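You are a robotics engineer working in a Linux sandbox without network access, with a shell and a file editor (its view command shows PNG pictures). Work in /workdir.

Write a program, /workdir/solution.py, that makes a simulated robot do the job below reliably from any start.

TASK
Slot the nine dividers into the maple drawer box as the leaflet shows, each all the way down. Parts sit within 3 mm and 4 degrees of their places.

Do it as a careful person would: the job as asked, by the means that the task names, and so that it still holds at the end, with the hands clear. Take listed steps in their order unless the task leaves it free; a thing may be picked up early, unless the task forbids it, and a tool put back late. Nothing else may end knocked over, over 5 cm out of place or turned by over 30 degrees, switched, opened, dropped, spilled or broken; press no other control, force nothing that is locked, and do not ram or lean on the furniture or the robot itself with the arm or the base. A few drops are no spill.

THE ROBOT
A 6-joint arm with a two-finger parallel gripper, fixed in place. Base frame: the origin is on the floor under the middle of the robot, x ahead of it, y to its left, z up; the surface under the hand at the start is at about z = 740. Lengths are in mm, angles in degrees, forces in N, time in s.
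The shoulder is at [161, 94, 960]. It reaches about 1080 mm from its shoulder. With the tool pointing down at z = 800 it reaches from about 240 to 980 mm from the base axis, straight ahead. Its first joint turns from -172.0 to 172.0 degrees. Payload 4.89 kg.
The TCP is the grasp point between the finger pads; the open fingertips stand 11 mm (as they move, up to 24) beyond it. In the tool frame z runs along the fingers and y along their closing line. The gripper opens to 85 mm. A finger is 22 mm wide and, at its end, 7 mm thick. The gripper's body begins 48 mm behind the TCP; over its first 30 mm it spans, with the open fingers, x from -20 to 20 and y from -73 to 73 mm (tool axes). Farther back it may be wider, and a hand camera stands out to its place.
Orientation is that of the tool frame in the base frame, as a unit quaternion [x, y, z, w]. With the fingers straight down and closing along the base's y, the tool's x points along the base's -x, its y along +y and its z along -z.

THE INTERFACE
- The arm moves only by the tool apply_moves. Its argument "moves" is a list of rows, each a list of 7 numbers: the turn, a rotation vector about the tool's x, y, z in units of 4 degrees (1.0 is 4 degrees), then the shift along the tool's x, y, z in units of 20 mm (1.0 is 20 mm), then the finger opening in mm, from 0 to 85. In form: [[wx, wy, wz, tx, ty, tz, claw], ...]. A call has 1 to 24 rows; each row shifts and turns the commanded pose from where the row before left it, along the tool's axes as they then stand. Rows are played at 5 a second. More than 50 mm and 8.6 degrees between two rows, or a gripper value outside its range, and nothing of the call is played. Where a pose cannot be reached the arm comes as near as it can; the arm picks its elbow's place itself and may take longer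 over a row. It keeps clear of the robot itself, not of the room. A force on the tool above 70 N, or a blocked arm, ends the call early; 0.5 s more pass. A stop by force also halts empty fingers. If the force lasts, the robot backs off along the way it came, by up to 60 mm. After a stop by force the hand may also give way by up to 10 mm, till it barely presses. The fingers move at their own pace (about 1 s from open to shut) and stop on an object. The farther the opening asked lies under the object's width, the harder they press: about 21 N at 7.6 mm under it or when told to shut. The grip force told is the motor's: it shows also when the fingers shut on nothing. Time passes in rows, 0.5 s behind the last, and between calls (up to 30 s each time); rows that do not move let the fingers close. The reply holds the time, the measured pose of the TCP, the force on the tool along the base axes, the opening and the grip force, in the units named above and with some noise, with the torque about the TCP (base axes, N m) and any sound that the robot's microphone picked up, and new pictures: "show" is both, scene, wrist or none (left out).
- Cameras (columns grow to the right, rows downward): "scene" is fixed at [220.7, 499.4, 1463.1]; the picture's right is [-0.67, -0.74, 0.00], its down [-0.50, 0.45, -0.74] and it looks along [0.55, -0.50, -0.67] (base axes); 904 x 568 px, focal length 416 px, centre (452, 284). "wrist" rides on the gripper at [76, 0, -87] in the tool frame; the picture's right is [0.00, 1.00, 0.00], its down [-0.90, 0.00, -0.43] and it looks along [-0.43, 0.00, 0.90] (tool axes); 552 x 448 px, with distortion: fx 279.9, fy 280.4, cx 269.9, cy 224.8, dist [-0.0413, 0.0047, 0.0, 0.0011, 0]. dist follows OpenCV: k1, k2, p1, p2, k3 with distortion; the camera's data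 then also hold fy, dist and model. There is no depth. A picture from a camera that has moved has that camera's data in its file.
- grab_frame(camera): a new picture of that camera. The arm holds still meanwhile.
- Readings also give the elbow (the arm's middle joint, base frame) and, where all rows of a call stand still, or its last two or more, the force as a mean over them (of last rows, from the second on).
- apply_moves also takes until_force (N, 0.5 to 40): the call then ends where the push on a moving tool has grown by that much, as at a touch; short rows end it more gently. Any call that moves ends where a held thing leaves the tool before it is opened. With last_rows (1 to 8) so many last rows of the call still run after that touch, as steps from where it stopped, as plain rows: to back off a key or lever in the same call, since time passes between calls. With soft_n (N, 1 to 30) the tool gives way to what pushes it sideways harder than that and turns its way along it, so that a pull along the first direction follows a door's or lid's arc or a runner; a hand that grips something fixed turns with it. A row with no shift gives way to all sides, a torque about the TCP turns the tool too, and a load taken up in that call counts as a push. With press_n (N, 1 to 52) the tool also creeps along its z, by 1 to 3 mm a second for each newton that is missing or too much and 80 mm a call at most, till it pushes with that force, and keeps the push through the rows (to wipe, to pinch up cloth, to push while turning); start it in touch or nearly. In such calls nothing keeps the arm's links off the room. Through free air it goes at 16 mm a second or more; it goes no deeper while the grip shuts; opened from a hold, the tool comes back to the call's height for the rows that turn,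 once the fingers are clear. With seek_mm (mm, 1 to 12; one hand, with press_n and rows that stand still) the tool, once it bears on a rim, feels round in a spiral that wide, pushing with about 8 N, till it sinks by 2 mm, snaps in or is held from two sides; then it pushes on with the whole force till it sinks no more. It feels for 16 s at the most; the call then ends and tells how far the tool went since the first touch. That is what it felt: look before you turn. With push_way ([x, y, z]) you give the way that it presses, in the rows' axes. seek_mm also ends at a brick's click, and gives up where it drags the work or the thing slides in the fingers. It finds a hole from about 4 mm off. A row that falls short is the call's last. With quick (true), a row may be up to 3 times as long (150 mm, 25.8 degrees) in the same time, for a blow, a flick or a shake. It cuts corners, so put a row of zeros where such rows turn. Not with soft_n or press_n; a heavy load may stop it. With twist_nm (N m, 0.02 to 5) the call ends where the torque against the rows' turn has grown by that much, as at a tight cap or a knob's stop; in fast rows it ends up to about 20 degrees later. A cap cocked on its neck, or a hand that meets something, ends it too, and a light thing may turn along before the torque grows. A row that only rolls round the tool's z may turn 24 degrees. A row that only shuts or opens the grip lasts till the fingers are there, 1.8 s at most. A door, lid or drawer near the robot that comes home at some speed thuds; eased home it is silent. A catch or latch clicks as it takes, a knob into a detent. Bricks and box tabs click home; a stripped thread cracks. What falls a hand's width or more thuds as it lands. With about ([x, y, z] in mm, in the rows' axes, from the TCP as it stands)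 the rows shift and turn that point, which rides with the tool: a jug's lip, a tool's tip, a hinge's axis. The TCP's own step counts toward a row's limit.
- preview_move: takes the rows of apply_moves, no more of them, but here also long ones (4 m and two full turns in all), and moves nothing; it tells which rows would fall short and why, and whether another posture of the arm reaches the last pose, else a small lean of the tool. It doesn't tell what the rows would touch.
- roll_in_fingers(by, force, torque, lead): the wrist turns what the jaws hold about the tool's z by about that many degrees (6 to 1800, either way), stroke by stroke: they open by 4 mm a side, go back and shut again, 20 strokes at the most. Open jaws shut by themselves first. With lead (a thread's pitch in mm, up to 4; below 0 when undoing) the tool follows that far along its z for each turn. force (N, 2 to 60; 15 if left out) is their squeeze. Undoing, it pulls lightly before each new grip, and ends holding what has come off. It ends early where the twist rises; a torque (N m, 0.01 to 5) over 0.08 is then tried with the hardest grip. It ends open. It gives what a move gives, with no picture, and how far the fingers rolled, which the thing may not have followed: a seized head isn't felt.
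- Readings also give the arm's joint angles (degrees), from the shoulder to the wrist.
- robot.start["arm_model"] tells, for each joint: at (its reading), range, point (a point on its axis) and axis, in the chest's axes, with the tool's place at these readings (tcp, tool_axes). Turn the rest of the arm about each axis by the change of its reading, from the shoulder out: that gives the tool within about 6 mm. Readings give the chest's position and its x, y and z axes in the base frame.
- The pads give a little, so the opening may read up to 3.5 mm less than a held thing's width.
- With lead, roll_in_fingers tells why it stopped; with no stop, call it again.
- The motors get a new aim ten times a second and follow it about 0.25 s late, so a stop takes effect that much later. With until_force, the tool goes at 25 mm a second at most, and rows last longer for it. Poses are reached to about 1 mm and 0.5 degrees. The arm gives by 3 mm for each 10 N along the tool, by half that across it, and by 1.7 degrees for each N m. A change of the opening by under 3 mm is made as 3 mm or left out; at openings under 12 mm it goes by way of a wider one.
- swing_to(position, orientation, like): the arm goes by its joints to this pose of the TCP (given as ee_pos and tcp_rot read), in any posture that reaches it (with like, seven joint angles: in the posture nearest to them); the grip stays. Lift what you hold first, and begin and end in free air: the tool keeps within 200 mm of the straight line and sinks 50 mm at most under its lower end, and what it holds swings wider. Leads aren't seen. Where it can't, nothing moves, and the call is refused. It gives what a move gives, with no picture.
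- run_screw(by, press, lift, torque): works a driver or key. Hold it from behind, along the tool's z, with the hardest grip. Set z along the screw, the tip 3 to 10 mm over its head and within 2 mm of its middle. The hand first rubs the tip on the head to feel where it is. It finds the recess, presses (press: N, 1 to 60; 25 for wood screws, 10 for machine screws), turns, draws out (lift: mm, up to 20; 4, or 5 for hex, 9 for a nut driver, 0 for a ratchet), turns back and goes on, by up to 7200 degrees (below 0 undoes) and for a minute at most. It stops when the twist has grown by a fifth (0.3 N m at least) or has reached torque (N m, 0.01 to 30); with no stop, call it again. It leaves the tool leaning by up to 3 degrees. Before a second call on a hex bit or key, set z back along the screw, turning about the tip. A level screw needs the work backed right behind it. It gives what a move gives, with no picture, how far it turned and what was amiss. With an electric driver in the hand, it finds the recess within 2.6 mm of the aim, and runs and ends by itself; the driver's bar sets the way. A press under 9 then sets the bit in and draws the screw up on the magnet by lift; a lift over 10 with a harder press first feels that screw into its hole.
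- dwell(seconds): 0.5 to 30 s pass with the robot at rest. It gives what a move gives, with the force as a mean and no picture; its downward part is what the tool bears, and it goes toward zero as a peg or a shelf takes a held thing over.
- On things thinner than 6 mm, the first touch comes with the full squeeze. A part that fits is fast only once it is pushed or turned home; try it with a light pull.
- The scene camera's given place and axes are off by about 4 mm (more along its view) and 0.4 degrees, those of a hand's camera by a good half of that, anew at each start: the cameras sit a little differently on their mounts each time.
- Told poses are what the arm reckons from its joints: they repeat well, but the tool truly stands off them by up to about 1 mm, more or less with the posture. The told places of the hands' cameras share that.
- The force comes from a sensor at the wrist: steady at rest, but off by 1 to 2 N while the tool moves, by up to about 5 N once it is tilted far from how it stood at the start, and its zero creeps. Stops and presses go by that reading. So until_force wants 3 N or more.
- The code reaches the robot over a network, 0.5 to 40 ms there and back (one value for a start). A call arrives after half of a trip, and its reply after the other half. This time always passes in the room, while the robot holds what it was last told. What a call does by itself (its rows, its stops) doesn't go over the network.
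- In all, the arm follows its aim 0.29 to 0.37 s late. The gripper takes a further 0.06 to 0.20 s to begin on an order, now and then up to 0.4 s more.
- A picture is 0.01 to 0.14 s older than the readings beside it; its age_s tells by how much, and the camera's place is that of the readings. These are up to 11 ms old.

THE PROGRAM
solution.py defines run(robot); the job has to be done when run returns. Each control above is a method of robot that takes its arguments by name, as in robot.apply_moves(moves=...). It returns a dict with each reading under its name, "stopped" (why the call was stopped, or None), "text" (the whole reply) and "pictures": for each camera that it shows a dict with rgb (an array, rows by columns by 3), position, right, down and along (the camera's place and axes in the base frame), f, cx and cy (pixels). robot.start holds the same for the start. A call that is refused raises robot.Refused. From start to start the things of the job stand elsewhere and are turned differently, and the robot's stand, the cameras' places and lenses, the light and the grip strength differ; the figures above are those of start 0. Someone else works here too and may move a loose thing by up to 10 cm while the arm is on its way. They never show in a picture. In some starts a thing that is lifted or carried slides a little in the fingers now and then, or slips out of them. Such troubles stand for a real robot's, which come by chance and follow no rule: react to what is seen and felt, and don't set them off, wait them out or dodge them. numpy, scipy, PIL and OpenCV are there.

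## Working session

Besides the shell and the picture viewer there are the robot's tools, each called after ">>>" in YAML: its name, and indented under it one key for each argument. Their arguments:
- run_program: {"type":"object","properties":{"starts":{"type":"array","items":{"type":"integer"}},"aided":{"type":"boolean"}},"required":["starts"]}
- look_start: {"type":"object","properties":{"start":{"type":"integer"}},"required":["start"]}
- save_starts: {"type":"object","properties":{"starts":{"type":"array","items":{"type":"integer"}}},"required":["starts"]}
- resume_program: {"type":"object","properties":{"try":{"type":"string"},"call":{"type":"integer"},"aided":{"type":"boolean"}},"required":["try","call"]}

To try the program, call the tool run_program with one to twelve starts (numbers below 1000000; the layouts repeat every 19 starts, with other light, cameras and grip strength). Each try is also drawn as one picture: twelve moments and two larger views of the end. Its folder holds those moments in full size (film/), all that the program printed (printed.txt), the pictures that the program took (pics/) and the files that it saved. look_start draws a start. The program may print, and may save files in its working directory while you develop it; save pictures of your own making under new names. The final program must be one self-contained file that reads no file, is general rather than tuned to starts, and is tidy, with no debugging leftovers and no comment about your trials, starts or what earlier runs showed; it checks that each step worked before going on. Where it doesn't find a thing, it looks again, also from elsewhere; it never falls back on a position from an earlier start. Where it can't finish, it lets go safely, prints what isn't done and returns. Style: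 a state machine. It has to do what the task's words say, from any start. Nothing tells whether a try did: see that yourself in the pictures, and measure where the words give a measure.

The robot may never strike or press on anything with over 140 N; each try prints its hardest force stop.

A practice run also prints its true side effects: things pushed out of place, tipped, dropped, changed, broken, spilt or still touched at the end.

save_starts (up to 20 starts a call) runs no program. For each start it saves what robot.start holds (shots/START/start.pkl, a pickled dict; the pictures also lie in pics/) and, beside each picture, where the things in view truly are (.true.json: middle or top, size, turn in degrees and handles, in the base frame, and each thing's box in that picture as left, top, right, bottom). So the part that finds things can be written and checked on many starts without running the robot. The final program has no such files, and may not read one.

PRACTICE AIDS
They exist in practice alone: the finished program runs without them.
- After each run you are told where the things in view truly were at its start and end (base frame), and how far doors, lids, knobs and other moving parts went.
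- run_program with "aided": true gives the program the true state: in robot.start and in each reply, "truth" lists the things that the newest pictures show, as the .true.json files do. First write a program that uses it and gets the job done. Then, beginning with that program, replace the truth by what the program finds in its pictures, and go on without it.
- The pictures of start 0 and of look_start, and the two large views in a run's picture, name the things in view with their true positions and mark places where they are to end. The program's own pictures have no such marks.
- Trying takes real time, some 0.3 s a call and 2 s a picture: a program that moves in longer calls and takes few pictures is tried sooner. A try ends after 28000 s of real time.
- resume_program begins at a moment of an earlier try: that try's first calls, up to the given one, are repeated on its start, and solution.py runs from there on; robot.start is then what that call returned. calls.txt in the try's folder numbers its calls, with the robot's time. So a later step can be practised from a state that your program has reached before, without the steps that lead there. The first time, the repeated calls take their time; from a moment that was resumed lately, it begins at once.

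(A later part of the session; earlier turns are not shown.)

```bash
cd /workdir && cat dev/parts/30_drawer.py dev/parts/50_arm.py dev/parts/60_plan.py
```

```text
def guess_drawer(views):
    """Rough poses of the drawer, best first: a yellow well with a rim and a white front."""
    pitch, corner = 4.0, np.array([150.0, -900.0, 0.0])
    ground = grid(corner, (1350, 900, 0), pitch).reshape(301, 451, 3)

    def from_above(height, read):
        total = weight = 0
        for view in views:
            pixels = view.project(ground + Z * (TABLE_Z + height))
            seen = ndimage.minimum_filter(view.sample(view.free, pixels), 3)
            total, weight = total + read(view, pixels) * seen[..., None], weight + seen[..., None]
        return np.float32(total / np.maximum(weight, 1))

    def yellow(view, pixels):
        tints = view.tints(view.sample(view.colours, pixels))
        return np.clip(tints @ (-10, 20, -10), -1, 1)[..., None]

    def lines(view, pixels):
        dx, dy = np.gradient(view.tints(view.sample(view.colours, pixels)), axis=(0, 1))
        tensor = np.stack([(dx * dx - dy * dy).sum(2), (2 * dx * dy).sum(2)], -1)
        return tensor / (norm(tensor, axis=2, keepdims=True) + 0.003)

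    well, front = from_above(RIM / 2, yellow)[..., 0], from_above(FRONT[1][2], yellow)[..., 0]
    rim = cv2.GaussianBlur(from_above(RIM, lines), (0, 0), 1.0)
    window = grid((-300, -300, 0), (300, 300, 0), pitch).reshape(151, 151, 3)
    found = []
    for yaw in range(-180, 180, 3):
        x, y, _ = np.moveaxis(carry(pose(turn=-Z * yaw), window), -1, 0)
        out_x, out_y = np.abs(x) - INSIDE[0], np.abs(y) - INSIDE[1]
        out = np.maximum(out_x, out_y)
        band = (out > -3) & (out < WALL + 3)
        edge = band * np.where(out_x > out_y, 1.0, -1.0) / band.sum()
        inside, white = out < 0, (np.abs(x) < FRONT[1][0]) & (np.abs(y + 242) < 9)
        twice = np.radians(2 * yaw)
        terms = ((well, inside / inside.sum()), (front, -0.5 * white / white.sum()),
                 (rim @ np.float32([np.cos(twice), np.sin(twice)]), 2 * edge))
        score = sum(cv2.filter2D(image, -1, np.float32(kernel), borderType=cv2.BORDER_CONSTANT)
                    for image, kernel in terms)
        at = np.unravel_index(np.argmax(score), score.shape)
        found.append((score[at], pose(ground[at] + Z * TABLE_Z, Z * yaw)))
    guesses = []
    for score, guess in sorted(found, key=lambda entry: -entry[0]):
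        if all(norm(offset(guess, other) * (1, 1, 1, 0, 0, 4)) > 80 for other in guesses):
            guesses.append(guess)
    return guesses[:3]


def find_drawer(views):
    """The drawer as these views of the hand camera show it, or None."""
    def settled(guess):
        drawer = search(Thing(DRAWER, guess), views, (18, 18, 12, 0, 0, 2.5), 24)
        drawer = fit(drawer, views, (10, 10, 10, 0.2, 0.2, 3), reaches=(4, 3, 2, 2))
        return support(drawer, views), drawer.pose

    found = [settled(guess) for guess in guess_drawer(views)]
    best = max(found, key=lambda entry: entry[0])[1]
    found += [settled(best), settled(best @ pose(turn=Z * 180))]
    share, best = max(found, key=lambda entry: entry[0])
    return Thing(DRAWER, best) if share > 0.6 else None


def calibrate(drawer, views, mount):
    """The drawer, and the shift and turn by which the hand camera is off its told place.

    The drawer was fitted to the first view, so while the camera's shift is searched for, it
    follows that view's camera.
    """
    first = views[0].told[:3, :3]
    scans = [view.scan(drawer, 16) for view in views]
    rows = np.vstack([scan.slopes @ (first - view.told[:3, :3]) for scan, view in zip(scans, views)])
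    shift = vote(rows, np.vstack([scan.peaks for scan in scans]), np.full(3, 10.0))
    mount = mount + np.r_[shift, 0, 0, 0]
    level = frame(drawer.pose[:3, 3] + first @ shift, drawer.pose[:3, 0], Z)
    drawer = Thing(DRAWER, level)
    leeway = np.array([10, 10, 10, 0.005, 0.005, 3, 2, 2, 4, 0.3, 0.3, 0.3])
    for reach in (5, 4, 3, 3, 2, 2):
        rows, misses = [], []
        for view in views:
            view.pose = nudged(view.told, mount)
            scan = view.scan(drawer, reach)
            rows.append(np.hstack([scan.levers(drawer.pose), -scan.levers(view.pose)])[scan.found])
            misses.append(scan.misses[scan.found])
        step = solve(np.vstack(rows), np.concatenate(misses),
                     np.r_[offset(level, drawer.pose), mount], leeway, reach / 4)
        drawer.pose, mount = nudged(drawer.pose, step[:6]), mount + step[6:]
    for view in views:
        view.pose = nudged(view.told, mount)
    return drawer, mount


def register(view, drawer, others):
    """Take out the arm's small error at this posture, by the drawer's edges in the view."""
    first = view.pose
    for reach in (4, 3, 2, 2):
        scan = view.scan(drawer, reach, others)
        step = solve(-scan.levers(view.pose)[scan.found], scan.misses[scan.found],
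                     offset(first, view.pose), np.array([0.7] * 3 + [0.06] * 3), reach / 5)
        view.pose = nudged(view.pose, step)


# ----------------------------------------------------------------------------------- moving

def wrapped(angle):
    return (angle + 180) % 360 - 180


def twist_of(start, end):
    """The shortest turn about the upright between two poses."""
    quaternion = Rotation.from_matrix((end @ inv(start))[:3, :3]).as_quat()
    return wrapped(np.degrees(2 * np.arctan2(quaternion[2], quaternion[3])))


def route(start, end, shares, twist, bend=0):
    """Poses at these shares of a way that turns by the twist and bends towards the robot."""
    lean = turn_of(pose(turn=-Z * twist) @ end @ inv(start))
    inward = -unit((start + end)[:3, 3] * (1, 1, 0))
    way = []
    for share in shares:
        step = pose(turn=Z * twist * share) @ pose(turn=lean * share) @ start
        step[:3, 3] = (start + (end - start) * share)[:3, 3] + inward * bend * np.sin(np.pi * share)
        way.append(step)
    return way


class Kinematics:
    """The arm's joints, from the model that the robot gives at its start."""

    STRETCH = 0.032      # reach left, in mm for each square degree that the elbow is bent
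    WRIST_HEIGHT = 170   # the wrist joints stay this far over the table

    def __init__(self, start):
        model = start["arm_model"]
        chest = pose(start["chest position"])
        chest[:3, :3] = np.transpose(start["chest axes"])
        used = norm(model["axis"], axis=1) > 0.5
        self.at, self.limits = np.array(model["at"])[used], np.array(model["range"])[used]
        self.points = carry(chest, model["point"])[used]
        self.axes = unit(np.array(model["axis"])[used] @ chest[:3, :3].T)
        x, _, z = np.array(model["tool_axes"])
        self.tool = chest @ frame(model["tcp"], x, z)

    def forward(self, angles):
        """The tool's pose, the joints' places, and how the tool moves with each joint."""
        moved, points, axes = np.eye(4), [], []
        for point, axis, angle in zip(self.points, self.axes, angles - self.at):
            points.append(carry(moved, point))
            axes.append(moved[:3, :3] @ axis)
            joint = pose(turn=axis * angle)
            joint[:3, 3] = point - joint[:3, :3] @ point
            moved = moved @ joint
        tool, points = moved @ self.tool, np.array(points)
        return tool, points, np.hstack([np.radians(np.cross(axes, tool[:3, 3] - points)), axes]).T

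    def solve(self, target):
        """The joint angles that come nearest to the pose, and the room that they leave.

        That room, in degrees or mm, is the least of what is left to a joint's end, to a
        straight elbow or wrist, and from the wrist down to the things on the table.
        """
        bearings = [np.arctan2(*(p[:3, 3] - self.points[0])[1::-1]) for p in (self.tool, target)]
        swing = np.degrees(bearings[1] - bearings[0])
        angles = self.at + (swing, 0, 0, 0, 0, swing - twist_of(self.tool, target))
        for _ in range(16):
            angles[2], angles[5] = max(angles[2], 4), wrapped(angles[5])
            tool, points, rates = self.forward(angles)
            miss = np.r_[target[:3, 3] - tool[:3, 3], turn_of(target @ inv(tool))]
            if np.abs(miss).max() < 0.3:
                return angles, min(*(angles - self.limits[:, 0]), *(self.limits[:, 1] - angles),
                                   self.STRETCH * angles[2] ** 2, 72 - abs(angles[4] - self.at[4]),
                                   points[3:, 2].min() - TABLE_Z - self.WRIST_HEIGHT)
            step = np.linalg.solve(rates.T @ rates + 1e-4 * np.eye(6), rates.T @ miss)
            angles = angles + step * min(1, 30 / np.abs(step).max())
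        return angles, -np.inf


class Arm:
    """The robot, moved by poses.  Rows count from the commanded pose, which is kept as aim."""

    def __init__(self, robot):
        self.robot = robot
        self.kinematics = Kinematics(robot.start)
        self.opening = robot.start["grip_width"]
        self.mount = np.zeros(6)
        self.camera_readings = []
        self.note(robot.start)
        self.aim = self.pose

    def note(self, reply):
        self.reply = reply
        turn = Rotation.from_quat(reply["tcp_rot"]).as_rotvec(degrees=True)
        self.pose = pose(reply["ee_pos"], turn)
        self.width = reply["grip_width"]
        self.force = np.array(reply.get("mean force", reply["ft_force"])) #dev
        self.halted = bool(reply.get("stopped")) or "out of reach" in reply.get("text", "")
        picture = reply.get("pictures", {}).get("wrist")
        if picture:
            self.camera_readings.append(offset(self.pose, told_pose(picture)))

    @property
    def camera(self):
        """The hand camera's pose on the tool."""
        return nudged(nudged(np.eye(4), np.mean(self.camera_readings, 0)), self.mount)

    def room(self, target):
        return self.kinematics.solve(target)[1]

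    def courses(self, start, end):
        """Twists and bends of the ways from start to end that the joints can follow."""
        change = self.kinematics.solve(end)[0] - self.kinematics.solve(start)[0]
        twist = twist_of(start, end)
        twist += 360 * round((change[0] - change[5] - twist) / 360)
        for bend in (0, 60, 130):
            way = route(start, end, np.linspace(0.05, 0.95, 10), twist, bend)
            if all(self.room(tool) > 1 for tool in way):
                yield twist, bend

    def play(self, way, look=False, **guard):
        """Go through these poses, one a row; tells whether the arm got to the last."""
        for first in range(0, len(way), 24):
            poses = [self.aim, *way[first:first + 24]]
            steps = [offset(a, b) for a, b in zip(poses, poses[1:])]
            if look and first + 24 >= len(way):
                guard["show"] = "wrist"
            rows = [[*step[3:] / 4, *step[:3] / 20, self.opening] for step in steps]
            self.note(self.robot.apply_moves(moves=np.array(rows).tolist(), **guard))
            if self.halted:
                self.aim = self.pose
                return False
            self.aim = nudged(poses[-1], 0.2 * np.clip(offset(poses[-1], self.pose), -2, 2))
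        return True

    def go(self, target, course=None, pace=44.0, look=False, **guard):
        """Move to the pose, by at most pace mm a row; tells whether the arm got there."""
        course = course or (twist_of(self.aim, target), 0)
        sketch = route(self.aim, target, np.linspace(0, 1, 17), *course)
        steps = np.array([offset(a, b) for a, b in zip(sketch, sketch[1:])])
        shift, turn = norm(steps.reshape(16, 2, 3), axis=2).max(0)
        rows = 16 * max(shift / pace, turn / 7.5)
        ease = 0 if guard else 0.4
        shares = np.linspace(0, 1, int(rows * (1 + ease)) + 2)
        shares -= ease * np.sin(2 * np.pi * shares) / (2 * np.pi)
        return self.play(route(self.aim, target, [*shares[1:], 1, 1], *course), look, **guard)

    def travel(self, target, opening):
        """Go far with the empty hand and take a picture; tells whether the arm got there."""
        self.opening = opening
        course = next(self.courses(self.aim, target), None)
        return course is not None and self.go(target, course, look=True)

    def rest(self, opening=None, rows=3, look=False):
        """Stand still, while the fingers go to the opening."""
        self.opening = self.opening if opening is None else opening
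        return self.play([self.aim] * rows, look)

    def view(self):
        """What the hand camera shows now."""
        if self.halted or "wrist" not in self.reply.get("pictures", {}):
            self.rest(rows=2, look=True)
        view = View(self.reply["pictures"]["wrist"], self.width)
        view.pose = nudged(view.told, self.mount)
        return view

    def viewpoint(self, eye, target, side, keep_out):
        """A tool pose that shows the target from as near to the eye as the hand can get."""
        home = self.kinematics.points[0] * (1, 1, 0) + Z * eye[2] + unit(eye * (1, 1, 0)) * 520
        for share in np.linspace(0, 1, 16):
            place = eye + (home - eye) * share
            tool = frame(place, side, unit(target - place) + 0.1 * side)
            tool = tool @ pose(-self.camera[:3, 3])
            if self.room(tool) > 5 and Thing(hand_shape(0), tool).gap(keep_out) > 0:
                return tool
        return None


# --------------------------------------------------------------------------------- planning

SLIT = 16.0          # opening with which the fingers pass over a divider's faces
APPROACH = 42.0      # the hand comes to a grip from this far back along its fingers
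SCOOP = 32.0         # slope of the fingers that scoop a divider off a ledge
OVERHANG = 23.0      # by so much a divider's top edge juts out when it is laid on the white front
LEVELS = (RIM + 22, FRONT[1][2] + 20, FRONT[1][2] + 50)     # carrying heights over the table
HAND_LEVEL = FRONT[1][2] + 18                               # the hand travels no lower
LEAST_ROOM = 9.0     # what a plan has to leave to the joints
RACK_HEIGHT = 18.0   # only a finger that feels its way goes lower
ROBOT = Thing(Shape([((-200, -200, 0), (230, 200, 400))]), pose(Z * TABLE_Z))
BACKSTAGE = Shape([((INSIDE[0] + 75, -450, 0), (700, 450, 300))])    # where the leaflet stands


class Purpose(enum.Enum):
    SEAT = enum.auto()       # into its grooves
    STAND = enum.auto()      # upright, to be taken again
    LAY = enum.auto()        # flat on the white front, where fingers get under it
    DISCARD = enum.auto()    # down, to be looked for anew


@dataclass(eq=False)
class Grip:
    """The tool's pose on a held divider, and how the fingers get there."""
    cost: float
    pose: np.ndarray
    opening: float = SLIT
    span: float = THICK
    lift: float = 0.0            # a scooping hand rises by so much before it shuts
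    entry: np.ndarray = None     # the tool's pose on the divider before that


@dataclass(eq=False)
class Transfer:
    """How a divider gets to a goal.  Its hold is the tool's pose on it, as last seen."""
    purpose: Purpose
    divider: Thing
    grip: Grip
    goal: np.ndarray
    level: float = LEVELS[0]

    def __post_init__(self):
        self.hold = self.grip.pose

    @property
    def pick(self):
        return self.divider.pose @ (self.grip.entry if self.grip.lift else self.grip.pose)

    def over(self, tool):
        """The tool's pose raised till the divider and the hand are at their carrying heights."""
        held, hand = self.divider.at(tool @ inv(self.hold)), Thing(hand_shape(self.grip.opening), tool)
        return raised(tool, TABLE_Z + max(self.level - held.lowest, HAND_LEVEL - hand.lowest))


def backstage(drawer):
    return Thing(BACKSTAGE, frame(drawer[:3, 3], X, Z))


def seats(drawer, step):
    """The poses in which a divider fills the place that this step of the leaflet gives it."""
    kind, x, y, turn = LEAFLET[step]
    turns = (turn, turn + 180) if kind == "full" else (turn,)
    return [drawer.pose @ pose((x, y, FLOOR + HEIGHT / 2), Z * angle) for angle in turns]


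def ledges(drawer, divider):
    """Poses on the white front for a flat divider, with its top edge jutting out."""
    (_, outer, _), (_, inner, top) = FRONT
    up = Z * np.sign(divider.pose[2, 1])
    return [drawer.pose @ frame((x, face + way * (OVERHANG - HEIGHT / 2), top + THICK / 2),
                                np.cross(up, way * Y), way * Y)
            for x in (-50, -110, 20) for way, face in ((-1, outer), (1, inner))]


def is_upright(divider):
    return divider.pose[2, 2] > np.cos(np.radians(10))


def is_clear(thing, obstacles, margin):
    return all(thing.gap(obstacle) > margin for obstacle in obstacles)


def places_along(kind, pitch):
    reach = min(KINDS[kind][0] / 2 - 18, 90) // pitch * pitch
    return np.arange(-reach, reach + 1, pitch)


def sight(kind, tool, eye):
    """How badly the hand camera sees a divider that the tool holds: below 1 is good.

    An end's face or a notch's root has to show from the eye, the camera's place on the tool,
    since that tells how the divider sits in the fingers.
    """
    length, notches, opens = KINDS[kind]
    marks, slant, leeway = (notches, 10, 3.5) if opens > 0 else ((-length / 2, length / 2), 20, 9)
    marks = np.array([(x, 0, HEIGHT / 2) for x in marks])
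    rays = carry(tool, eye) - marks
    slants = np.degrees(np.arctan2(np.sign(tool[0, 0]) * rays[:, 0], rays[:, 2]))
    shown = np.abs(carry(inv(tool), marks)[:, 0] - 60) < 32
    return np.abs(slants[shown] - slant).min(initial=90) / leeway


@functools.cache
def face_grips(kind, pitch, edge=1):
    """Grips on a divider's faces that come over its top edge, or with edge -1 over its bottom."""
    _, notches, opens = KINDS[kind]
    leans = (0, -7, 7, -14, 14, -21, 21, -30, 30, -45, 45)
    return [Grip(abs(x) / 30 + abs(lean) / 3 + (10 - bite) / 2,
                 pose((x, 0, edge * (HEIGHT / 2 - bite)), Y * lean)
                 @ frame((0, 0, 0), side * X, -edge * Z))
            for x in places_along(kind, pitch)
            if opens != edge or all(abs(x - notch) > 16 for notch in notches)
            for side, lean, bite in itertools.product((1, -1), leans, (10, 5, 0))]


def edge_grips(divider):
    """Grips across the width of a divider that lies flat, with the very tips of the fingers."""
    up = Y * np.sign(divider.pose[2, 1])
    tip = pose(-Z * fingertip(HEIGHT))
    return [Grip(abs(x) / 15 + abs(lean) / 2 + (HEIGHT + 10 - opening) / 2,
                 pose(X * x - up * (THICK / 2 - 0.5 - abs(lean) / 8), Z * lean)
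                 @ frame((0, 0, 0), side * X, -up) @ tip, opening, HEIGHT)
            for x in places_along(divider.kind, 10)
            for side, lean, opening in itertools.product((1, -1), (0, -8, 8, -16, 16),
                                                         (HEIGHT + 10, HEIGHT + 6))]


def scoop_grips(divider):
    """Grips whose lower finger slopes in under the top edge of a divider that lies flat."""
    up, opening, depth = Y * np.sign(divider.pose[2, 1]), 30.0, OVERHANG + 1
    slope = np.radians(SCOOP)
    normal, ahead = up * np.cos(slope) - Z * np.sin(slope), -Z * np.cos(slope) - up * np.sin(slope)
    support = OVERHANG + FRONT[1][1] - FRONT[0][1]
    lift = (support * np.sin(slope) + 3.5 - (opening - THICK) / 2) / np.cos(slope)
    grips = []
    for x, side in itertools.product(places_along(divider.kind, 10), (1, -1)):
        edge = X * x + Z * HEIGHT / 2
        place = edge - up * THICK / 2 + normal * (opening / 2 - 2.5)
        entry = frame(place + ahead * (depth - fingertip(opening)), side * X, ahead)
        held = frame(edge - Z * (depth - fingertip(THICK)), side * X, -Z)
        grips.append(Grip(abs(x) / 15, held, opening, THICK, lift, entry))
    return grips


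class Planner:
    """Chooses grips and ways for one divider that the arm reaches and that touch nothing."""

    def __init__(self, arm, drawer, others, stands, mishaps):
        self.arm, self.drawer, self.others = arm, drawer, others
        self.stands, self.mishaps = stands, mishaps
        self.obstacles = [drawer, *others, backstage(drawer.pose), ROBOT]

    def has_room(self, tool, grip, margin=1.5):
        hand = Thing(hand_shape(grip.opening), tool)
        return (hand.lowest > TABLE_Z + (-2 if grip.span == HEIGHT else RACK_HEIGHT)
                and is_clear(hand, self.obstacles, margin))

    def is_open(self, transfer, tool):
        """Whether the hand can come to this pose, and the divider be lifted from there."""
        back = [tool @ pose(-Z * APPROACH * share) for share in (0, 0.5, 1)]
        lifted = [raised(tool, height) for height in (8, 28, 50, 75)]
        return (all(self.has_room(hand, transfer.grip) for hand in back + lifted[1:])
                and all(is_clear(transfer.divider.at(hand @ inv(transfer.hold)), self.others, -2.5)
                        for hand in lifted[1 if transfer.grip.lift else 0:]))

    def course(self, transfer, start, end, margin=14):
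        """A twist and bend with which the divider is carried between these poses, or None."""
        for course in self.arm.courses(start, end):
            if all(is_clear(transfer.divider.at(tool @ inv(transfer.hold)), self.obstacles, margin)
                   and self.has_room(tool, transfer.grip, margin - 8)
                   for tool in route(start, end, np.linspace(0, 1, 16), *course)):
                return course
        return None

    def best(self, purpose, divider, grips, goals):
        """The cheapest transfer with one of the grips to one of the goals, or None."""
        options = []
        for (rank, goal), grip in itertools.product(enumerate(goals), grips):
            transfer = Transfer(purpose, divider, grip, goal)
            pick, place = transfer.pick, goal @ grip.pose
            if max(pick[2, 2], place[2, 2]) < -0.45:
                mishaps = sum(norm(pick[:3, 3] - spot) < 20 for spot in self.mishaps)
                cost = grip.cost + rank / 4 + 6 * mishaps + place[0, 0] + pick[0, 0] / 2
                options.append((cost, transfer, pick, place))
        least, chosen = np.inf, None
        for cost, transfer, *ends in sorted(options, key=lambda option: option[0])[:600]:
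            if cost >= least:
                break
            if not (all(self.arm.room(tool) > LEAST_ROOM for tool in ends)
                    and all(self.is_open(transfer, tool) for tool in ends)):
                continue
            for level in LEVELS:
                transfer.level = level
                start, end = map(transfer.over, ends)
                room = min(self.arm.room(tool) for tool in (start, end, *ends))
                total = cost + max(0, 20 - room) / 3
                if room < LEAST_ROOM or total >= least:
                    break
                if self.course(transfer, start, end):
                    least, chosen = total, transfer
                    break
        return chosen

    def seating(self, divider, step):
        """The transfer of an upright divider into its grooves, with the grip in plain view."""
        eye, grips = self.arm.camera[:3, 3], []
        for grip in face_grips(divider.kind, 3):
            blur = sight(divider.kind, grip.pose, eye)
            if blur < 1.6:
                grips.append(Grip(grip.cost + 3 * blur * max(blur, 1), grip.pose))
        return self.best(Purpose.SEAT, divider, grips, seats(self.drawer, step))

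    def vacancies(self, divider):
        """Poses in which the divider can stand: where its like stood, or within a long's rack."""
        length, poses = KINDS[divider.kind][0], []
        for stand in sorted(self.stands, key=lambda stand: -KINDS[stand.kind][0]):
            if KINDS[stand.kind][0] in (length, max(BLANKS)):
                place = frame(stand.pose[:3, 3], stand.pose[:3, 0], Z)
                if KINDS[stand.kind][0] != length:
                    place[2, 3] = self.drawer.pose[2, 3] + HEIGHT / 2
                if is_clear(divider.at(place), self.others, 12):
                    poses += [place, place @ pose(turn=Z * 180)]
        return poses[:6]

    def righting(self, divider, step):
        """The next transfer by which a divider comes to stand where it can be taken for seating."""
        vacancies = self.vacancies(divider)
        goals = [goal for goal in vacancies if self.seating(divider.at(goal), step)] or vacancies

        def scooping(flat):
            return self.best(Purpose.STAND, flat, scoop_grips(flat), goals)

        transfer = self.best(Purpose.STAND, divider, face_grips(divider.kind, 9), goals)
        if abs(divider.pose[2, 1]) > 0.7:
            transfer = transfer or scooping(divider) or self.best(
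                Purpose.LAY, divider, edge_grips(divider),
                [ledge for ledge in ledges(self.drawer, divider) if scooping(divider.at(ledge))])
        tipped = [raised(goal, -6) @ pose(turn=X * angle) for goal in vacancies for angle in (145, 215)]
        return transfer or self.best(Purpose.DISCARD, divider, face_grips(divider.kind, 9, -1), tipped)
```

```bash
cd /workdir && cat dev/parts/70_job.py; cat dev/build.py dev/x_drop.py dev/t29.py dev/lib.py
```

```text
# ---------------------------------------------------------------------------------- the job

# places of the hand camera round a point: the eye, the point looked at, and the camera's side
OVERHEAD = (((-80, 0, 370), (-30, 0), -X),)
ROUND = (
    ((-60, -230, 370), (-30, -300), -X), ((-40, -400, 370), (20, -400), -X),
    ((-90, -560, 330), (-40, -330), -X), ((-230, -380, 370), (-150, -350), -X),
    ((-220, -130, 370), (-190, -100), -X), ((-350, 0, 330), (-130, 0), -X),
    ((-220, 130, 370), (-190, 100), -X), ((-230, 380, 370), (-150, 350), -X),
    ((-90, 560, 330), (-40, 330), -X), ((-40, 370, 370), (20, 370), -X),
    ((-60, 200, 370), (-30, 280), -X), ((-20, 150, 330), (-20, 60), Y),
    ((-20, -150, 330), (-20, -60), -Y),
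)
CLOSE = (
    ((-10, -150, 260), (0, 0), -Y), ((-170, -30, 250), (0, 0), -X),
    ((-20, 0, 280), (10, 0), -X), ((-10, 150, 260), (0, 0), Y),
)
INSPECTION = (
    ((-20, -230, 280), (-20, -60), -Y), ((-200, -100, 270), (-20, -80), -X),
    ((-200, 100, 270), (-20, 80), -X), ((-20, 230, 280), (-20, 60), Y),
)
OUTSKIRTS = ((150, -400), (-150, -600), (-280, 0), (0, 0), (-150, 600), (150, 400))

HOVER = RIM - FLOOR + 4          # height over its seat at which a divider is lined up
ENTERED = RIM - FLOOR - 10       # height at which its ends are in their grooves
NUDGES = ((1, 0), (-1, 0), (0.5, 1), (0.5, -1), (2, 0), (-2, 0))     # along and across, after a snag
PATIENCE = 16                    # visits to one state before another divider has to be seated


class State(enum.Enum):
    LOOK_ROUND = enum.auto()
    SURVEY = enum.auto()
    LOOK_CLOSER = enum.auto()
    PLAN = enum.auto()
    LOCATE = enum.auto()
    GRASP = enum.auto()
    CARRY = enum.auto()
    ALIGN = enum.auto()
    INSERT = enum.auto()
    TAKE_BACK = enum.auto()
    SET_DOWN = enum.auto()
    RELEASE = enum.auto()
    INSPECT = enum.auto()
    GIVE_UP = enum.auto()
    DONE = enum.auto()


class Job:
    """The state machine: each state is a method that acts, checks, and names the next state."""

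    def __init__(self, robot):
        self.robot = robot
        self.arm = Arm(robot)
        self.drawer = None
        self.views = []              # of the latest look round
        self.doubts = None           # places that need a closer look
        self.loose = []
        self.seated = {}             # by the leaflet's steps
        self.stands = []             # the dividers as they first stood in their racks
        self.mishaps = []            # places at which a grasp failed
        self.dead_ends = 0
        self.planner = self.transfer = self.taken = None
        self.slack = np.eye(4)
        self.snags = []
        self.visits = collections.Counter()

    def advance(self, state):
        self.visits[state, len(self.seated)] += 1
        trace("==", state.name, len(self.seated), self.arm.reply["time_s"]) #dev
        if self.visits[state, len(self.seated)] > PATIENCE:
            state = State.GIVE_UP
        try:
            return getattr(self, state.name.lower())()
        except self.robot.Refused as refusal:
            print("The robot refused a move:", refusal)
            self.arm.aim = self.arm.pose
            return State.DONE if state is State.GIVE_UP else State.TAKE_BACK

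    # -- helpers

    @property
    def holding(self):
        return (self.taken is not None and self.arm.opening == 0
                and self.transfer.grip.span / 2 < self.arm.width < self.transfer.grip.span + 4)

    def besides(self, divider):
        """All known dividers but this one."""
        return [other for other in (*self.seated.values(), *self.loose) if other is not divider]

    def open_steps(self, kind=None):
        return [step for step, (name, *_) in enumerate(LEAFLET)
                if step not in self.seated and kind in (None, name)]

    def aloft(self, tool):
        """The tool's pose, raised if need be till the hand is above the things on the table."""
        ceiling = max([TABLE_Z + HAND_LEVEL, *(divider.highest + 12 for divider in self.loose)])
        return raised(tool, max(0, ceiling - Thing(hand_shape(self.arm.opening), tool).lowest))

    def rise(self):
        if norm(self.aloft(self.arm.aim) - self.arm.aim) > 4:
            self.arm.go(self.aloft(self.arm.aim))

    def let_go(self, look=False):
        """Open the fingers, draw them off the divider and rise."""
        self.arm.rest(self.transfer.grip.opening)
        self.taken = None
        self.arm.go(self.arm.aim @ pose(-Z * APPROACH), pace=20)
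        self.arm.go(self.aloft(self.arm.aim), look=look)

    def look(self, middle, stations, drawer):
        """Views of the hand camera from these places round a point on the table."""
        self.rise()
        views = []
        for eye, target, side in stations:
            tool = self.arm.viewpoint(middle + eye, middle + (*target, 0), side, backstage(drawer))
            if tool is not None and self.arm.travel(tool, 0):
                views.append(self.arm.view())
        return views

    def drawer_guesses(self):
        if self.drawer:
            yield self.drawer.pose
        scene = View(self.robot.grab_frame(camera="scene")["pictures"]["scene"])
        yield from guess_drawer([scene, self.arm.view()])

    def see_hold(self, view):
        """Note how the divider sits in the fingers now; gives it, or None if it is not seen there."""
        transfer = self.transfer
        tool = view.pose @ inv(self.arm.camera)
        held, score = see_held(transfer.divider.at(tool @ inv(transfer.hold)), view, tool)
        trace("held", offset(tool @ inv(transfer.hold), held.pose), score, self.arm.width, truth_of(self.arm.reply, held)) #dev
        if not self.holding or score < 0.55:
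            return None
        transfer.hold = inv(held.pose) @ tool
        return held

    def bear(self, tool, course=None):
        """Carry the divider to this pose of the tool; tells whether it got there, still held."""
        arrived = self.arm.go(tool, course, look=self.transfer.purpose is Purpose.SEAT)
        trace("borne", arrived, self.arm.pose[:3, 3], self.arm.width, str(self.arm.reply["stopped"])[:60], [l for l in self.arm.reply["text"].split("\n") if "heard" in l or "out of reach" in l]) #dev
        if not (self.holding and arrived): print("LOST", len(self.seated), self.transfer.purpose.name, self.arm.reply["time_s"], (self.arm.pose[:3, 3] - self.drawer.pose[:3, 3]).round(), str(self.arm.reply["stopped"])[:30], self.arm.width) #dev
        return arrived and self.holding

    def lift(self):
        """Raise the divider to its carrying height: higher if it slid, or to see it better."""
        arm, transfer = self.arm, self.transfer
        tool = transfer.over(arm.aim)
        for _ in range(4):
            if not self.bear(tool):
                break
            if transfer.purpose is Purpose.SEAT and not self.see_hold(arm.view()):
                tool = raised(arm.aim, 20)
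            elif (transfer.over(arm.aim) - arm.aim)[2, 3] > 3:
                tool = transfer.over(arm.aim)
            else:
                return True
        return False

    def see_drawer(self, view, held):
        """Note by how much the arm's reckoning is off the drawer here; tells whether it is seen."""
        first, others = view.pose, [*self.besides(held), held]
        register(view, self.drawer, others)
        self.slack = first @ inv(view.pose)
        trace("drawer", offset(first, view.pose), support(self.drawer, [view], others)) #dev
        return support(self.drawer, [view], others) > 0.6

    def tool_for(self, height):
        """The tool's pose that holds the divider this high over its seat, shifted after a snag."""
        along, across = 0, 0
        if self.snags:
            along, across = NUDGES[(len(self.snags) - 1) % len(NUDGES)]
            along *= -self.snags[0]
        return self.slack @ self.transfer.goal @ pose((along, across, height)) @ self.transfer.hold

    # -- states

    def look_round(self):
        """Find the drawer, look at the table from all round it, and calibrate the hand camera."""
        for guess in self.drawer_guesses():
            views = self.look(guess[:3, 3], OVERHEAD, guess)
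            drawer = views and find_drawer(views)
            if drawer:
                self.views = views + self.look(drawer.pose[:3, 3], ROUND, drawer.pose)
                self.drawer, self.arm.mount = calibrate(drawer, self.views, self.arm.mount)
                trace("drawer", offset(np.eye(4), self.drawer.pose), self.arm.mount, len(self.views)) #dev
                self.doubts = None
                return State.SURVEY
        return State.LOOK_ROUND

    def survey(self):
        """Tell from the views which dividers are seated, and where the others are."""
        self.loose = []
        self.seated = {step: divider.at(seats(self.drawer, step)[0])
                       for step, divider in self.seated.items()}
        self.seated = {step: divider for step, divider in self.seated.items()
                       if see_seated(divider, self.views, [self.drawer, *self.besides(divider)])}
        found, lumps = find_dividers(self.views, self.drawer, list(self.seated.values()))
        for d in found: trace("  ", d.kind, offset(self.drawer.pose, d.pose), found[d], truth_of(self.arm.reply, d)) #dev
        trace("lumps", [(len(l), (l.mean(0) - self.drawer.pose[:3, 3]).round()) for l in lumps]) #dev
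        for divider in found:
            for step in self.open_steps(divider.kind):
                if any(corner_misses(divider, seat).max() < 3 for seat in seats(self.drawer, step)):
                    self.seated[step] = divider.at(seats(self.drawer, step)[0])
                    break
            else:
                self.loose.append(divider)
        self.stands = self.stands or [divider.at(divider.pose) for divider in self.loose
                                      if is_upright(divider) and divider.gap(self.drawer) > 10]
        if self.doubts is not None:
            return State.PLAN
        self.doubts = [divider.pose[:3, 3] for divider in self.loose
                       if found[divider] < 0.8 or not is_upright(divider)]
        if len(self.seated) + len(self.loose) < len(LEAFLET):
            self.doubts += [lump.mean(0) for lump in lumps[:3]]
            if self.dead_ends or not lumps:
                self.doubts += [self.drawer.pose[:3, 3] + (x, y, 0) for x, y in OUTSKIRTS]
        return State.LOOK_CLOSER if self.doubts else State.PLAN

    def look_closer(self):
        """Add close views of what has fallen, is not clear, or may hide a missing divider."""
        for x, y, _ in self.doubts:
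            self.views += self.look(np.array([x, y, TABLE_Z]), CLOSE, self.drawer.pose)
        return State.SURVEY

    def plan(self):
        """Choose a transfer: out of the drawer with what fell in, else on with the next step."""
        steps = self.open_steps()
        if not steps:
            return State.INSPECT
        kind = LEAFLET[steps[0]][0]

        def urgency(divider):
            inside = (np.abs(offset(self.drawer.pose, divider.pose)[:2]) < INSIDE).all()
            return inside, divider.kind == kind, is_upright(divider), norm(divider.pose[:2, 3])

        for divider in sorted(self.loose, key=urgency, reverse=True):
            inside, wanted, upright, _ = urgency(divider)
            self.planner = Planner(self.arm, self.drawer, self.besides(divider), self.stands, self.mishaps)
            self.transfer = wanted and upright and self.planner.seating(divider, steps[0])
            if not self.transfer and (inside or wanted or not upright):
                self.transfer = self.planner.righting(divider, (self.open_steps(divider.kind) or steps)[0])
            if self.transfer:
                trace("plan", self.transfer.purpose.name, divider.kind, "from", offset(self.drawer.pose, divider.pose), "hold", offset(np.eye(4), self.transfer.hold), "to", offset(self.drawer.pose, self.transfer.goal), self.transfer.level, self.transfer.grip.lift) #dev
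                if self.transfer.purpose is not Purpose.SEAT: print(self.transfer.purpose.name, len(self.seated), divider.kind, offset(self.drawer.pose, divider.pose).round(), "scoop" * bool(self.transfer.grip.lift)) #dev
                return State.LOCATE
        self.dead_ends += 1
        return State.LOOK_ROUND if self.dead_ends < 3 else State.GIVE_UP

    def locate(self):
        """Look at the divider from over its grip, to see that it is still there."""
        transfer = self.transfer
        self.rise()
        tool = self.aloft(transfer.over(transfer.pick @ pose(-Z * APPROACH)))
        others = [self.drawer, *self.besides(transfer.divider)]
        seen = (self.arm.travel(tool, transfer.grip.opening)
                and relocate(transfer.divider, self.arm.view(), others))
        if not seen:
            print("NOT THERE", len(self.seated)) #dev
            self.mishaps.append(transfer.pick[:3, 3])
            return State.LOOK_ROUND
        transfer.divider.pose = seen.pose
        return State.GRASP

    def grasp(self):
        """Feel the way to the grip and shut the fingers."""
        arm, transfer = self.arm, self.transfer
        if arm.go(transfer.pick @ pose(-Z * APPROACH)):
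            arm.go(transfer.pick, until_force=6)
        trace("at pick", offset(transfer.pick, arm.pose), arm.force, str(arm.reply["stopped"])[:40]) #dev
        if norm(offset(transfer.pick, arm.pose)) < 3:
            if transfer.grip.lift:
                arm.go(raised(transfer.pick, transfer.grip.lift / 3), pace=5)
                arm.rest(0)
                trace("pinch", arm.width, arm.force) #dev
                arm.go(raised(transfer.pick, transfer.grip.lift), pace=5)
            else:
                transfer.hold = inv(transfer.divider.pose) @ arm.pose
                arm.rest(0, rows=4)
            self.taken = arm.pose, transfer.hold
            trace("grasp", arm.width, arm.force) #dev
            if self.holding:
                self.loose.remove(transfer.divider)
                self.dead_ends = 0
                return State.CARRY
        print("NO GRASP", len(self.seated), arm.width, offset(transfer.pick, arm.pose).round(1)) #dev
        self.mishaps.append(transfer.pick[:3, 3])
        self.let_go()
        return State.LOOK_ROUND

    def carry(self):
        """Lift the divider and take it over its goal."""
        arm, transfer = self.arm, self.transfer
        if not self.lift():
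            return State.TAKE_BACK
        end = transfer.over(transfer.goal @ transfer.hold)
        course = self.planner.course(transfer, arm.aim, end, margin=6)
        if not (course and self.bear(end, course)):
            return State.TAKE_BACK
        return State.ALIGN if transfer.purpose is Purpose.SEAT else State.SET_DOWN

    def align(self):
        """Line the divider up just over its grooves."""
        arm = self.arm
        for _ in range(5):
            view = arm.view()
            held = self.see_hold(view)
            if not (held and self.see_drawer(view, held) and arm.room(self.tool_for(HOVER)) > 1
                    and self.planner.has_room(self.tool_for(0), self.transfer.grip, -2)):
                return State.TAKE_BACK
            misses = corner_misses(held, self.tool_for(HOVER) @ inv(self.transfer.hold))
            trace("misses", misses.ravel()) #dev
            lined_up = misses[:, :2].max() < 1.8 and misses[:, 2].max() < 2.5
            if not arm.go(self.tool_for(HOVER), pace=15, look=not lined_up):
                return State.TAKE_BACK
            if lined_up:
                break
        return State.INSERT

    def insert(self):
        """Lower the divider into its grooves and on to the floor; a snag stops the tool early."""
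        arm, transfer = self.arm, self.transfer
        if arm.go(self.tool_for(ENTERED), pace=5, until_force=4):
            arm.go(self.tool_for(-3), pace=5, until_force=8)
        height = (arm.pose - self.tool_for(0))[2, 3]
        trace("in", height, arm.force, str(arm.reply["stopped"])[:40]) #dev
        if not self.holding:
            return State.TAKE_BACK
        if height < 2:
            return State.RELEASE
        print("SNAG", len(self.seated), height.round(1)) #dev
        before, lower_end = transfer.hold, max(0, 2 * height - (RIM - FLOOR))
        held = (self.bear(raised(arm.aim, HOVER + 6 - min(lower_end, height)))
                and self.see_hold(arm.view()))
        self.snags.append(1 if turn_of(before @ inv(transfer.hold))[1] < 0 else -1)
        return State.ALIGN if held and len(self.snags) % 4 else State.TAKE_BACK

    def take_back(self):
        """Bring a divider that is still held back over the place that it was taken from."""
        arm, transfer = self.arm, self.transfer
        arm.rest()
        if not self.taken or arm.width < THICK / 2:
            self.taken = None
            return State.LOOK_ROUND
        print("TAKE BACK", len(self.seated)) #dev
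        tool, hold = self.taken
        if (transfer.over(arm.aim) - arm.aim)[2, 3] > 3:
            arm.go(transfer.over(arm.aim))
        end = raised(tool, (transfer.over(tool) - tool)[2, 3] + 5)
        arm.go(end, next(arm.courses(arm.aim, end), None))
        transfer.purpose, transfer.goal, transfer.hold = Purpose.DISCARD, tool @ inv(hold), hold
        return State.SET_DOWN

    def set_down(self):
        """Lower the divider till it bears; where that comes too soon, try a little to the side."""
        arm, transfer = self.arm, self.transfer
        middle, aside = transfer.goal, unit(np.cross(Z, transfer.goal[:3, 0]))
        for shift in (0, 1, -1, 2, -2):
            transfer.goal = pose(aside * shift) @ middle
            tool = transfer.goal @ transfer.hold
            if shift:
                arm.go(raised(arm.aim, 15), pace=10)
                arm.go(raised(tool, (arm.aim - tool)[2, 3]), pace=10)
            arm.go(raised(tool, -8), until_force=8)
            trace("down", (arm.pose - tool)[2, 3], arm.force, str(arm.reply["stopped"])[:40]) #dev
            if (arm.pose - tool)[2, 3] < 6:
                break
        if not self.holding or (arm.pose - tool)[2, 3] >= 6:
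            transfer.purpose = Purpose.DISCARD
        return State.RELEASE

    def release(self):
        """Let go; of a seated divider, see from above that it stayed in its seat."""
        transfer = self.transfer
        self.let_go(look=transfer.purpose is Purpose.SEAT)
        divider = transfer.divider.at(transfer.goal)
        if transfer.purpose is Purpose.DISCARD:
            return State.LOOK_ROUND
        if transfer.purpose is not Purpose.SEAT:
            self.loose.append(divider)
            return State.PLAN
        view, others = self.arm.view(), self.besides(divider)
        self.seated[self.open_steps()[0]] = divider
        self.snags = []
        register(view, self.drawer, [divider, *others])
        seen = fit(divider, [view], (1, 1, 1, 0.5, 0.3, 0.3), [self.drawer, *others])
        trace("released", offset(divider.pose, seen.pose), np.array(matches(seen, view, [self.drawer, *others]))) #dev
        return State.PLAN if matches(seen, view, [self.drawer, *others])[0] > 0.4 else State.LOOK_ROUND

    def inspect(self):
        """Look at the work from all sides; a divider that stands high is seated anew."""
        views = self.look(self.drawer.pose[:3, 3], INSPECTION, self.drawer.pose)
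        for view in views:
            register(view, self.drawer, self.besides(None))
        for step, divider in reversed(self.seated.items()):
            seen = see_seated(divider, views, [self.drawer, *self.besides(divider)])
            if not seen:
                return State.LOOK_ROUND
            if corner_misses(seen, divider.pose)[:, 2].max() > 2.5:
                del self.seated[step]
                self.loose.append(seen)
                return State.PLAN
        print("All nine dividers are seated.")
        return State.DONE

    def give_up(self):
        """Let go safely and tell what is left to do."""
        if self.take_back() is State.SET_DOWN:
            self.set_down()
            self.let_go()
        self.rise()
        left = [LEAFLET[step][0] for step in self.open_steps()]
        print("Not done:", f"not seated are {', '.join(left)}." if left else "the last check failed.")
        return State.DONE


def run(robot):
    job, state = Job(robot), State.LOOK_ROUND
    while state is not State.DONE:
        state = job.advance(state)
import glob,sys,re
src=''.join(open(f).read() for f in sorted(glob.glob('/workdir/dev/parts/*.py')))
if len(sys.argv)>1 and sys.argv[1]=='final':
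    src=''.join(l for l in src.splitlines(True) if not l.rstrip().endswith('#dev')).rstrip()+'\n'
else:
    for f in sys.argv[1:]: src+=open(f).read()
    src+='\n_TRACE=[]\ndef trace(*a): _TRACE.append(" ".join(str(np.round(x,2)) if isinstance(x,(np.ndarray,float)) else str(x) for x in a))\nnp.set_printoptions(suppress=True,linewidth=200)\n'+open('/workdir/dev/logger.py').read()
open('/workdir/solution.py','w').write(src); compile(src,'solution.py','exec'); print(len(src.splitlines()),'lines')


# ---- development only: dividers are let fall on purpose
DROP_P, DROP_MAX, DROP_PHASES = 0.45, 4, dict(lift=0.2, carry=0.65, align=0.15)
_drop = dict(rng=None, plan={}, at=None, n=0)
_play, _advance, _bear = Arm.play, Job.advance, Job.bear
def _play2(self, way, look=False, **guard):
    share, _drop['at'] = _drop['at'], None
    if share is None: return _play(self, way, look, **guard)
    k = min(int((len(way) - 1) * share) + 1, len(way) - 1)
    if k > 20: _play(self, way[:k - 10]); way, k = way[k - 10:], 10
    poses = [self.aim, *way[:k + 2]]
    rows = [[*s[3:] / 4, *s[:3] / 20, 0 if i < k else self.width + 8] for i, s in enumerate(offset(a, b) for a, b in zip(poses, poses[1:]))]
    self.note(self.robot.apply_moves(moves=np.array(rows).tolist())); self.aim = self.pose
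    self.rest(self.width + 3); self.rest(0); self.halted = True
    return False
def _advance2(self, state):
    if _drop['rng'] is None:
        rng = _drop['rng'] = np.random.default_rng(int(self.robot.start['pictures']['scene']['rgb'].sum()) % 100000)
        steps = [s for s in range(9) if rng.random() < DROP_P] or [int(rng.integers(9))]
        for s in rng.permutation(steps)[:DROP_MAX]:
            _drop['plan'][int(s)] = str(rng.choice(list(DROP_PHASES), p=list(DROP_PHASES.values()))), rng.uniform(0.1, 1)
        print('drops', {s: (p, round(f, 2)) for s, (p, f) in sorted(_drop['plan'].items())})
    _drop['state'], _drop['n'] = state, 0
    entry = _drop['plan'].get(len(self.seated))
    if entry and entry[0] == 'align' and state is State.ALIGN:
        _drop['at'] = entry[1]; del _drop['plan'][len(self.seated)]; print('LET FALL at align', len(self.seated))
    return _advance(self, state)
def _bear2(self, tool, course=None):
    entry = _drop['plan'].get(len(self.seated))
    if entry and _drop['state'] is State.CARRY and self.transfer.purpose is Purpose.SEAT and entry[0] == ('carry' if course else 'lift'):
        _drop['at'] = entry[1]; del _drop['plan'][len(self.seated)]
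    return _bear(self, tool, course)
Arm.play, Job.advance, Job.bear = _play2, _advance2, _bear2
from lib import *
def sight_lines(lump, views, things):
    """Lines of sight past the cloud: start, way, free length, and 1 if red or -1 if plain."""
    chance, lines = np.random.default_rng(0), []
    for view in views:
        points = lump[chance.integers(len(lump), size=300)] + chance.normal(0, 14, (300, 3))
        points = points[view.shows(points, things)]
        ways, redness = unit(points - view.eye), view.sample(view.redness, view.project(points))
        free = np.min([thing.first_hit(view.eye, ways) for thing in things], 0)
        free = np.minimum(free, (view.eye[2] - TABLE_Z) / np.maximum(-ways[:, 2], 1e-6))
        signs = 1.0 * ((redness > RED) & has_a_say(view, points, things)) - (redness < PLAIN)
        lines.append(np.column_stack([np.tile(view.eye, (len(ways), 1)), ways, free, signs])[signs != 0])
    return np.float32(chance.permutation(np.vstack(lines))[:1200])

def silhouettes(blank, lump, lines):
    """Poses in which the blank covers many red lines of sight and few plain ones, with their scores."""
    chance = np.random.default_rng(0)
    starts, ways, free, signs = np.split(lines, [3, 6, 7], 1)
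    places = lump[chance.integers(len(lump), size=1500)]
    turns = Rotation.random(1500, random_state=0)
    for spread in (16, 12, 9, 6, 4, 3, 2, 1):
        enter, leave = 0, free
        for axes, half in zip(np.float32(turns.as_matrix().T), blank.high):
            rates, middle = 1 / (ways @ axes + 1e-9), np.float32((places.T * axes).sum(0)) - starts @ axes
            middle, width = middle * rates, np.float32(half) * np.abs(rates)
            enter, leave = np.maximum(enter, middle - width), np.minimum(leave, middle + width)
        scores = np.where(signs[:, 0] > 0, 1, -2) @ (enter < leave)
        best = np.argsort(-scores)[:int(2*spread)+4]
        result = [(scores[k], pose(places[k], turns[k].as_rotvec(degrees=True))) for k in best]
        parents = np.r_[best, chance.choice(best, 600)]
        steps = chance.normal(0, spread, (len(parents), 6)) * (np.arange(len(parents)) >= len(best))[:, None] * chance.uniform(0,1,(len(parents),1))
        places = places[parents] + steps[:, :3]
        turns = turns[parents] * Rotation.from_rotvec(steps[:, 3:] / (28, blank.high[0], blank.high[0]))
    return result
if __name__=='__main__':
  for a in sys.argv[1:]:
    run,k=a.split(':'); views,dr,known,truth=survey(run,int(k)); O=dr.pose[:3,3]
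    for lump in red_lumps(views,dr,known):
        c=lump.mean(0)-O
        if c[0]>200: continue
        things=[dr,*known]; vs=[view for view in views if view.shows(lump[::10], things[:1]).mean() > 0.15]
        lines=sight_lines(lump,vs,things); print(a,len(lump),c,'red',(lines[:,7]>0).sum(),'of',len(lines))
        R=[]
        for L,b in BLANKS.items():
            t0=time.time(); r=silhouettes(b,lump,lines); R.append((r[0][0],L,r[0][1],time.time()-t0))
        R.sort(key=lambda x:-x[0]); s,L,p,dt=R[0]
        sh,bl=settle(Thing(BLANKS[L],p),vs,things); sh,bl=max((sh,bl),settle(bl,vs,things),key=lambda e:e[0])
        t=min(truth,key=lambda t:norm(t['centre']-bl.pose[:3,3])) if truth else None
        print('    ',[(int(x[1]),x[0]) for x in R],'%.1fs'%dt,'moved',offset(p,bl.pose).round(),'support %.2f'%sh,is_there(bl,vs,things),t and (t['size'][0],bl.pose[:3,3]-t['centre']))
import glob,sys,pickle,json,time
sys.path.insert(0,'/workdir/dev')
for _f in sorted(glob.glob('/workdir/dev/parts/*.py')): exec(compile(open(_f).read(),_f,'exec'))
np.set_printoptions(precision=2,suppress=True,linewidth=170)
from mont import mont
def bgr(p): return np.ascontiguousarray(p['rgb'][:,:,::-1])
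def truth_box(tr):
    m=[t for t in tr if t['name'].startswith('maple')]
    if not m:
        t=[t for t in tr if t['name'].startswith('full')][0]; return pose([t['centre'][0]+35,t['centre'][1]-290,740])
    t=m[0]
    return pose([t['centre'][0],t['centre'][1]+28,740])
def draw(view,things,s=2,reach=2,others=(),by_outline=False):
    im=cv2.resize(np.clip(view.colours[:,:,::-1],0,255).astype(np.uint8),None,fx=s,fy=s,interpolation=cv2.INTER_CUBIC)
    for t in things:
        sc=view.scan(t,reach,[o for o in list(things)+list(others) if o is not t],by_outline)
        px=(view.project(sc.points)+.5)*s-.5
        for p,e,f in zip(px,sc.misses,sc.found): cv2.circle(im,(int(round(p[0])),int(round(p[1]))),1 if s>1 else 0,(255,0,0) if not f else (0,255,0) if abs(e)<.8 else (0,0,255),-1)
    return im

VERB=[False]
def trace(*a):
    if VERB[0]: print(*[np.round(x,2) if isinstance(x,(np.ndarray,float)) else x for x in a])
def views_of(L):
    return [View(r['pictures']['wrist'],r['grip_width']) for n,k,r in L[1:] if 'wrist' in r.get('pictures',{})]
def true_pose(t):
    return pose(t['centre'],[0,0,t['yaw']])

def load(run):
    f=open((run if run.startswith('runs') else 'runs/'+run)+'/log.pkl','rb'); L=[]
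    while True:
        try: x=pickle.load(f)
        except EOFError: return L
        if isinstance(x,list): return x
        L.append(x)

def pickles(path):
    f=open(path,'rb')
    while True:
        try: yield pickle.load(f)
        except EOFError: return
def survey(run,k,L=None):
    """views, drawer, known, truth of the k-th survey of a run"""
    L=L or load(run); S=list(pickles('runs/'+run+'/surveys.pkl'))[k]; views=[]; truth={}
    for n,p in S['views']:
        r=L[n][2]; v=View(r['pictures']['wrist'],r['grip_width']); v.pose=p; v.n=n; views.append(v)
        for t in r.get('truth',[]):
            if 'divider' in t['name'] and all(norm(np.subtract(t['centre'],c))>3 for c in truth): truth[tuple(t['centre'])]=t
    return views,Thing(DRAWER,S['drawer']),[Thing(SHAPES[a],p,a) for a,p in S['known']],list(truth.values())
```

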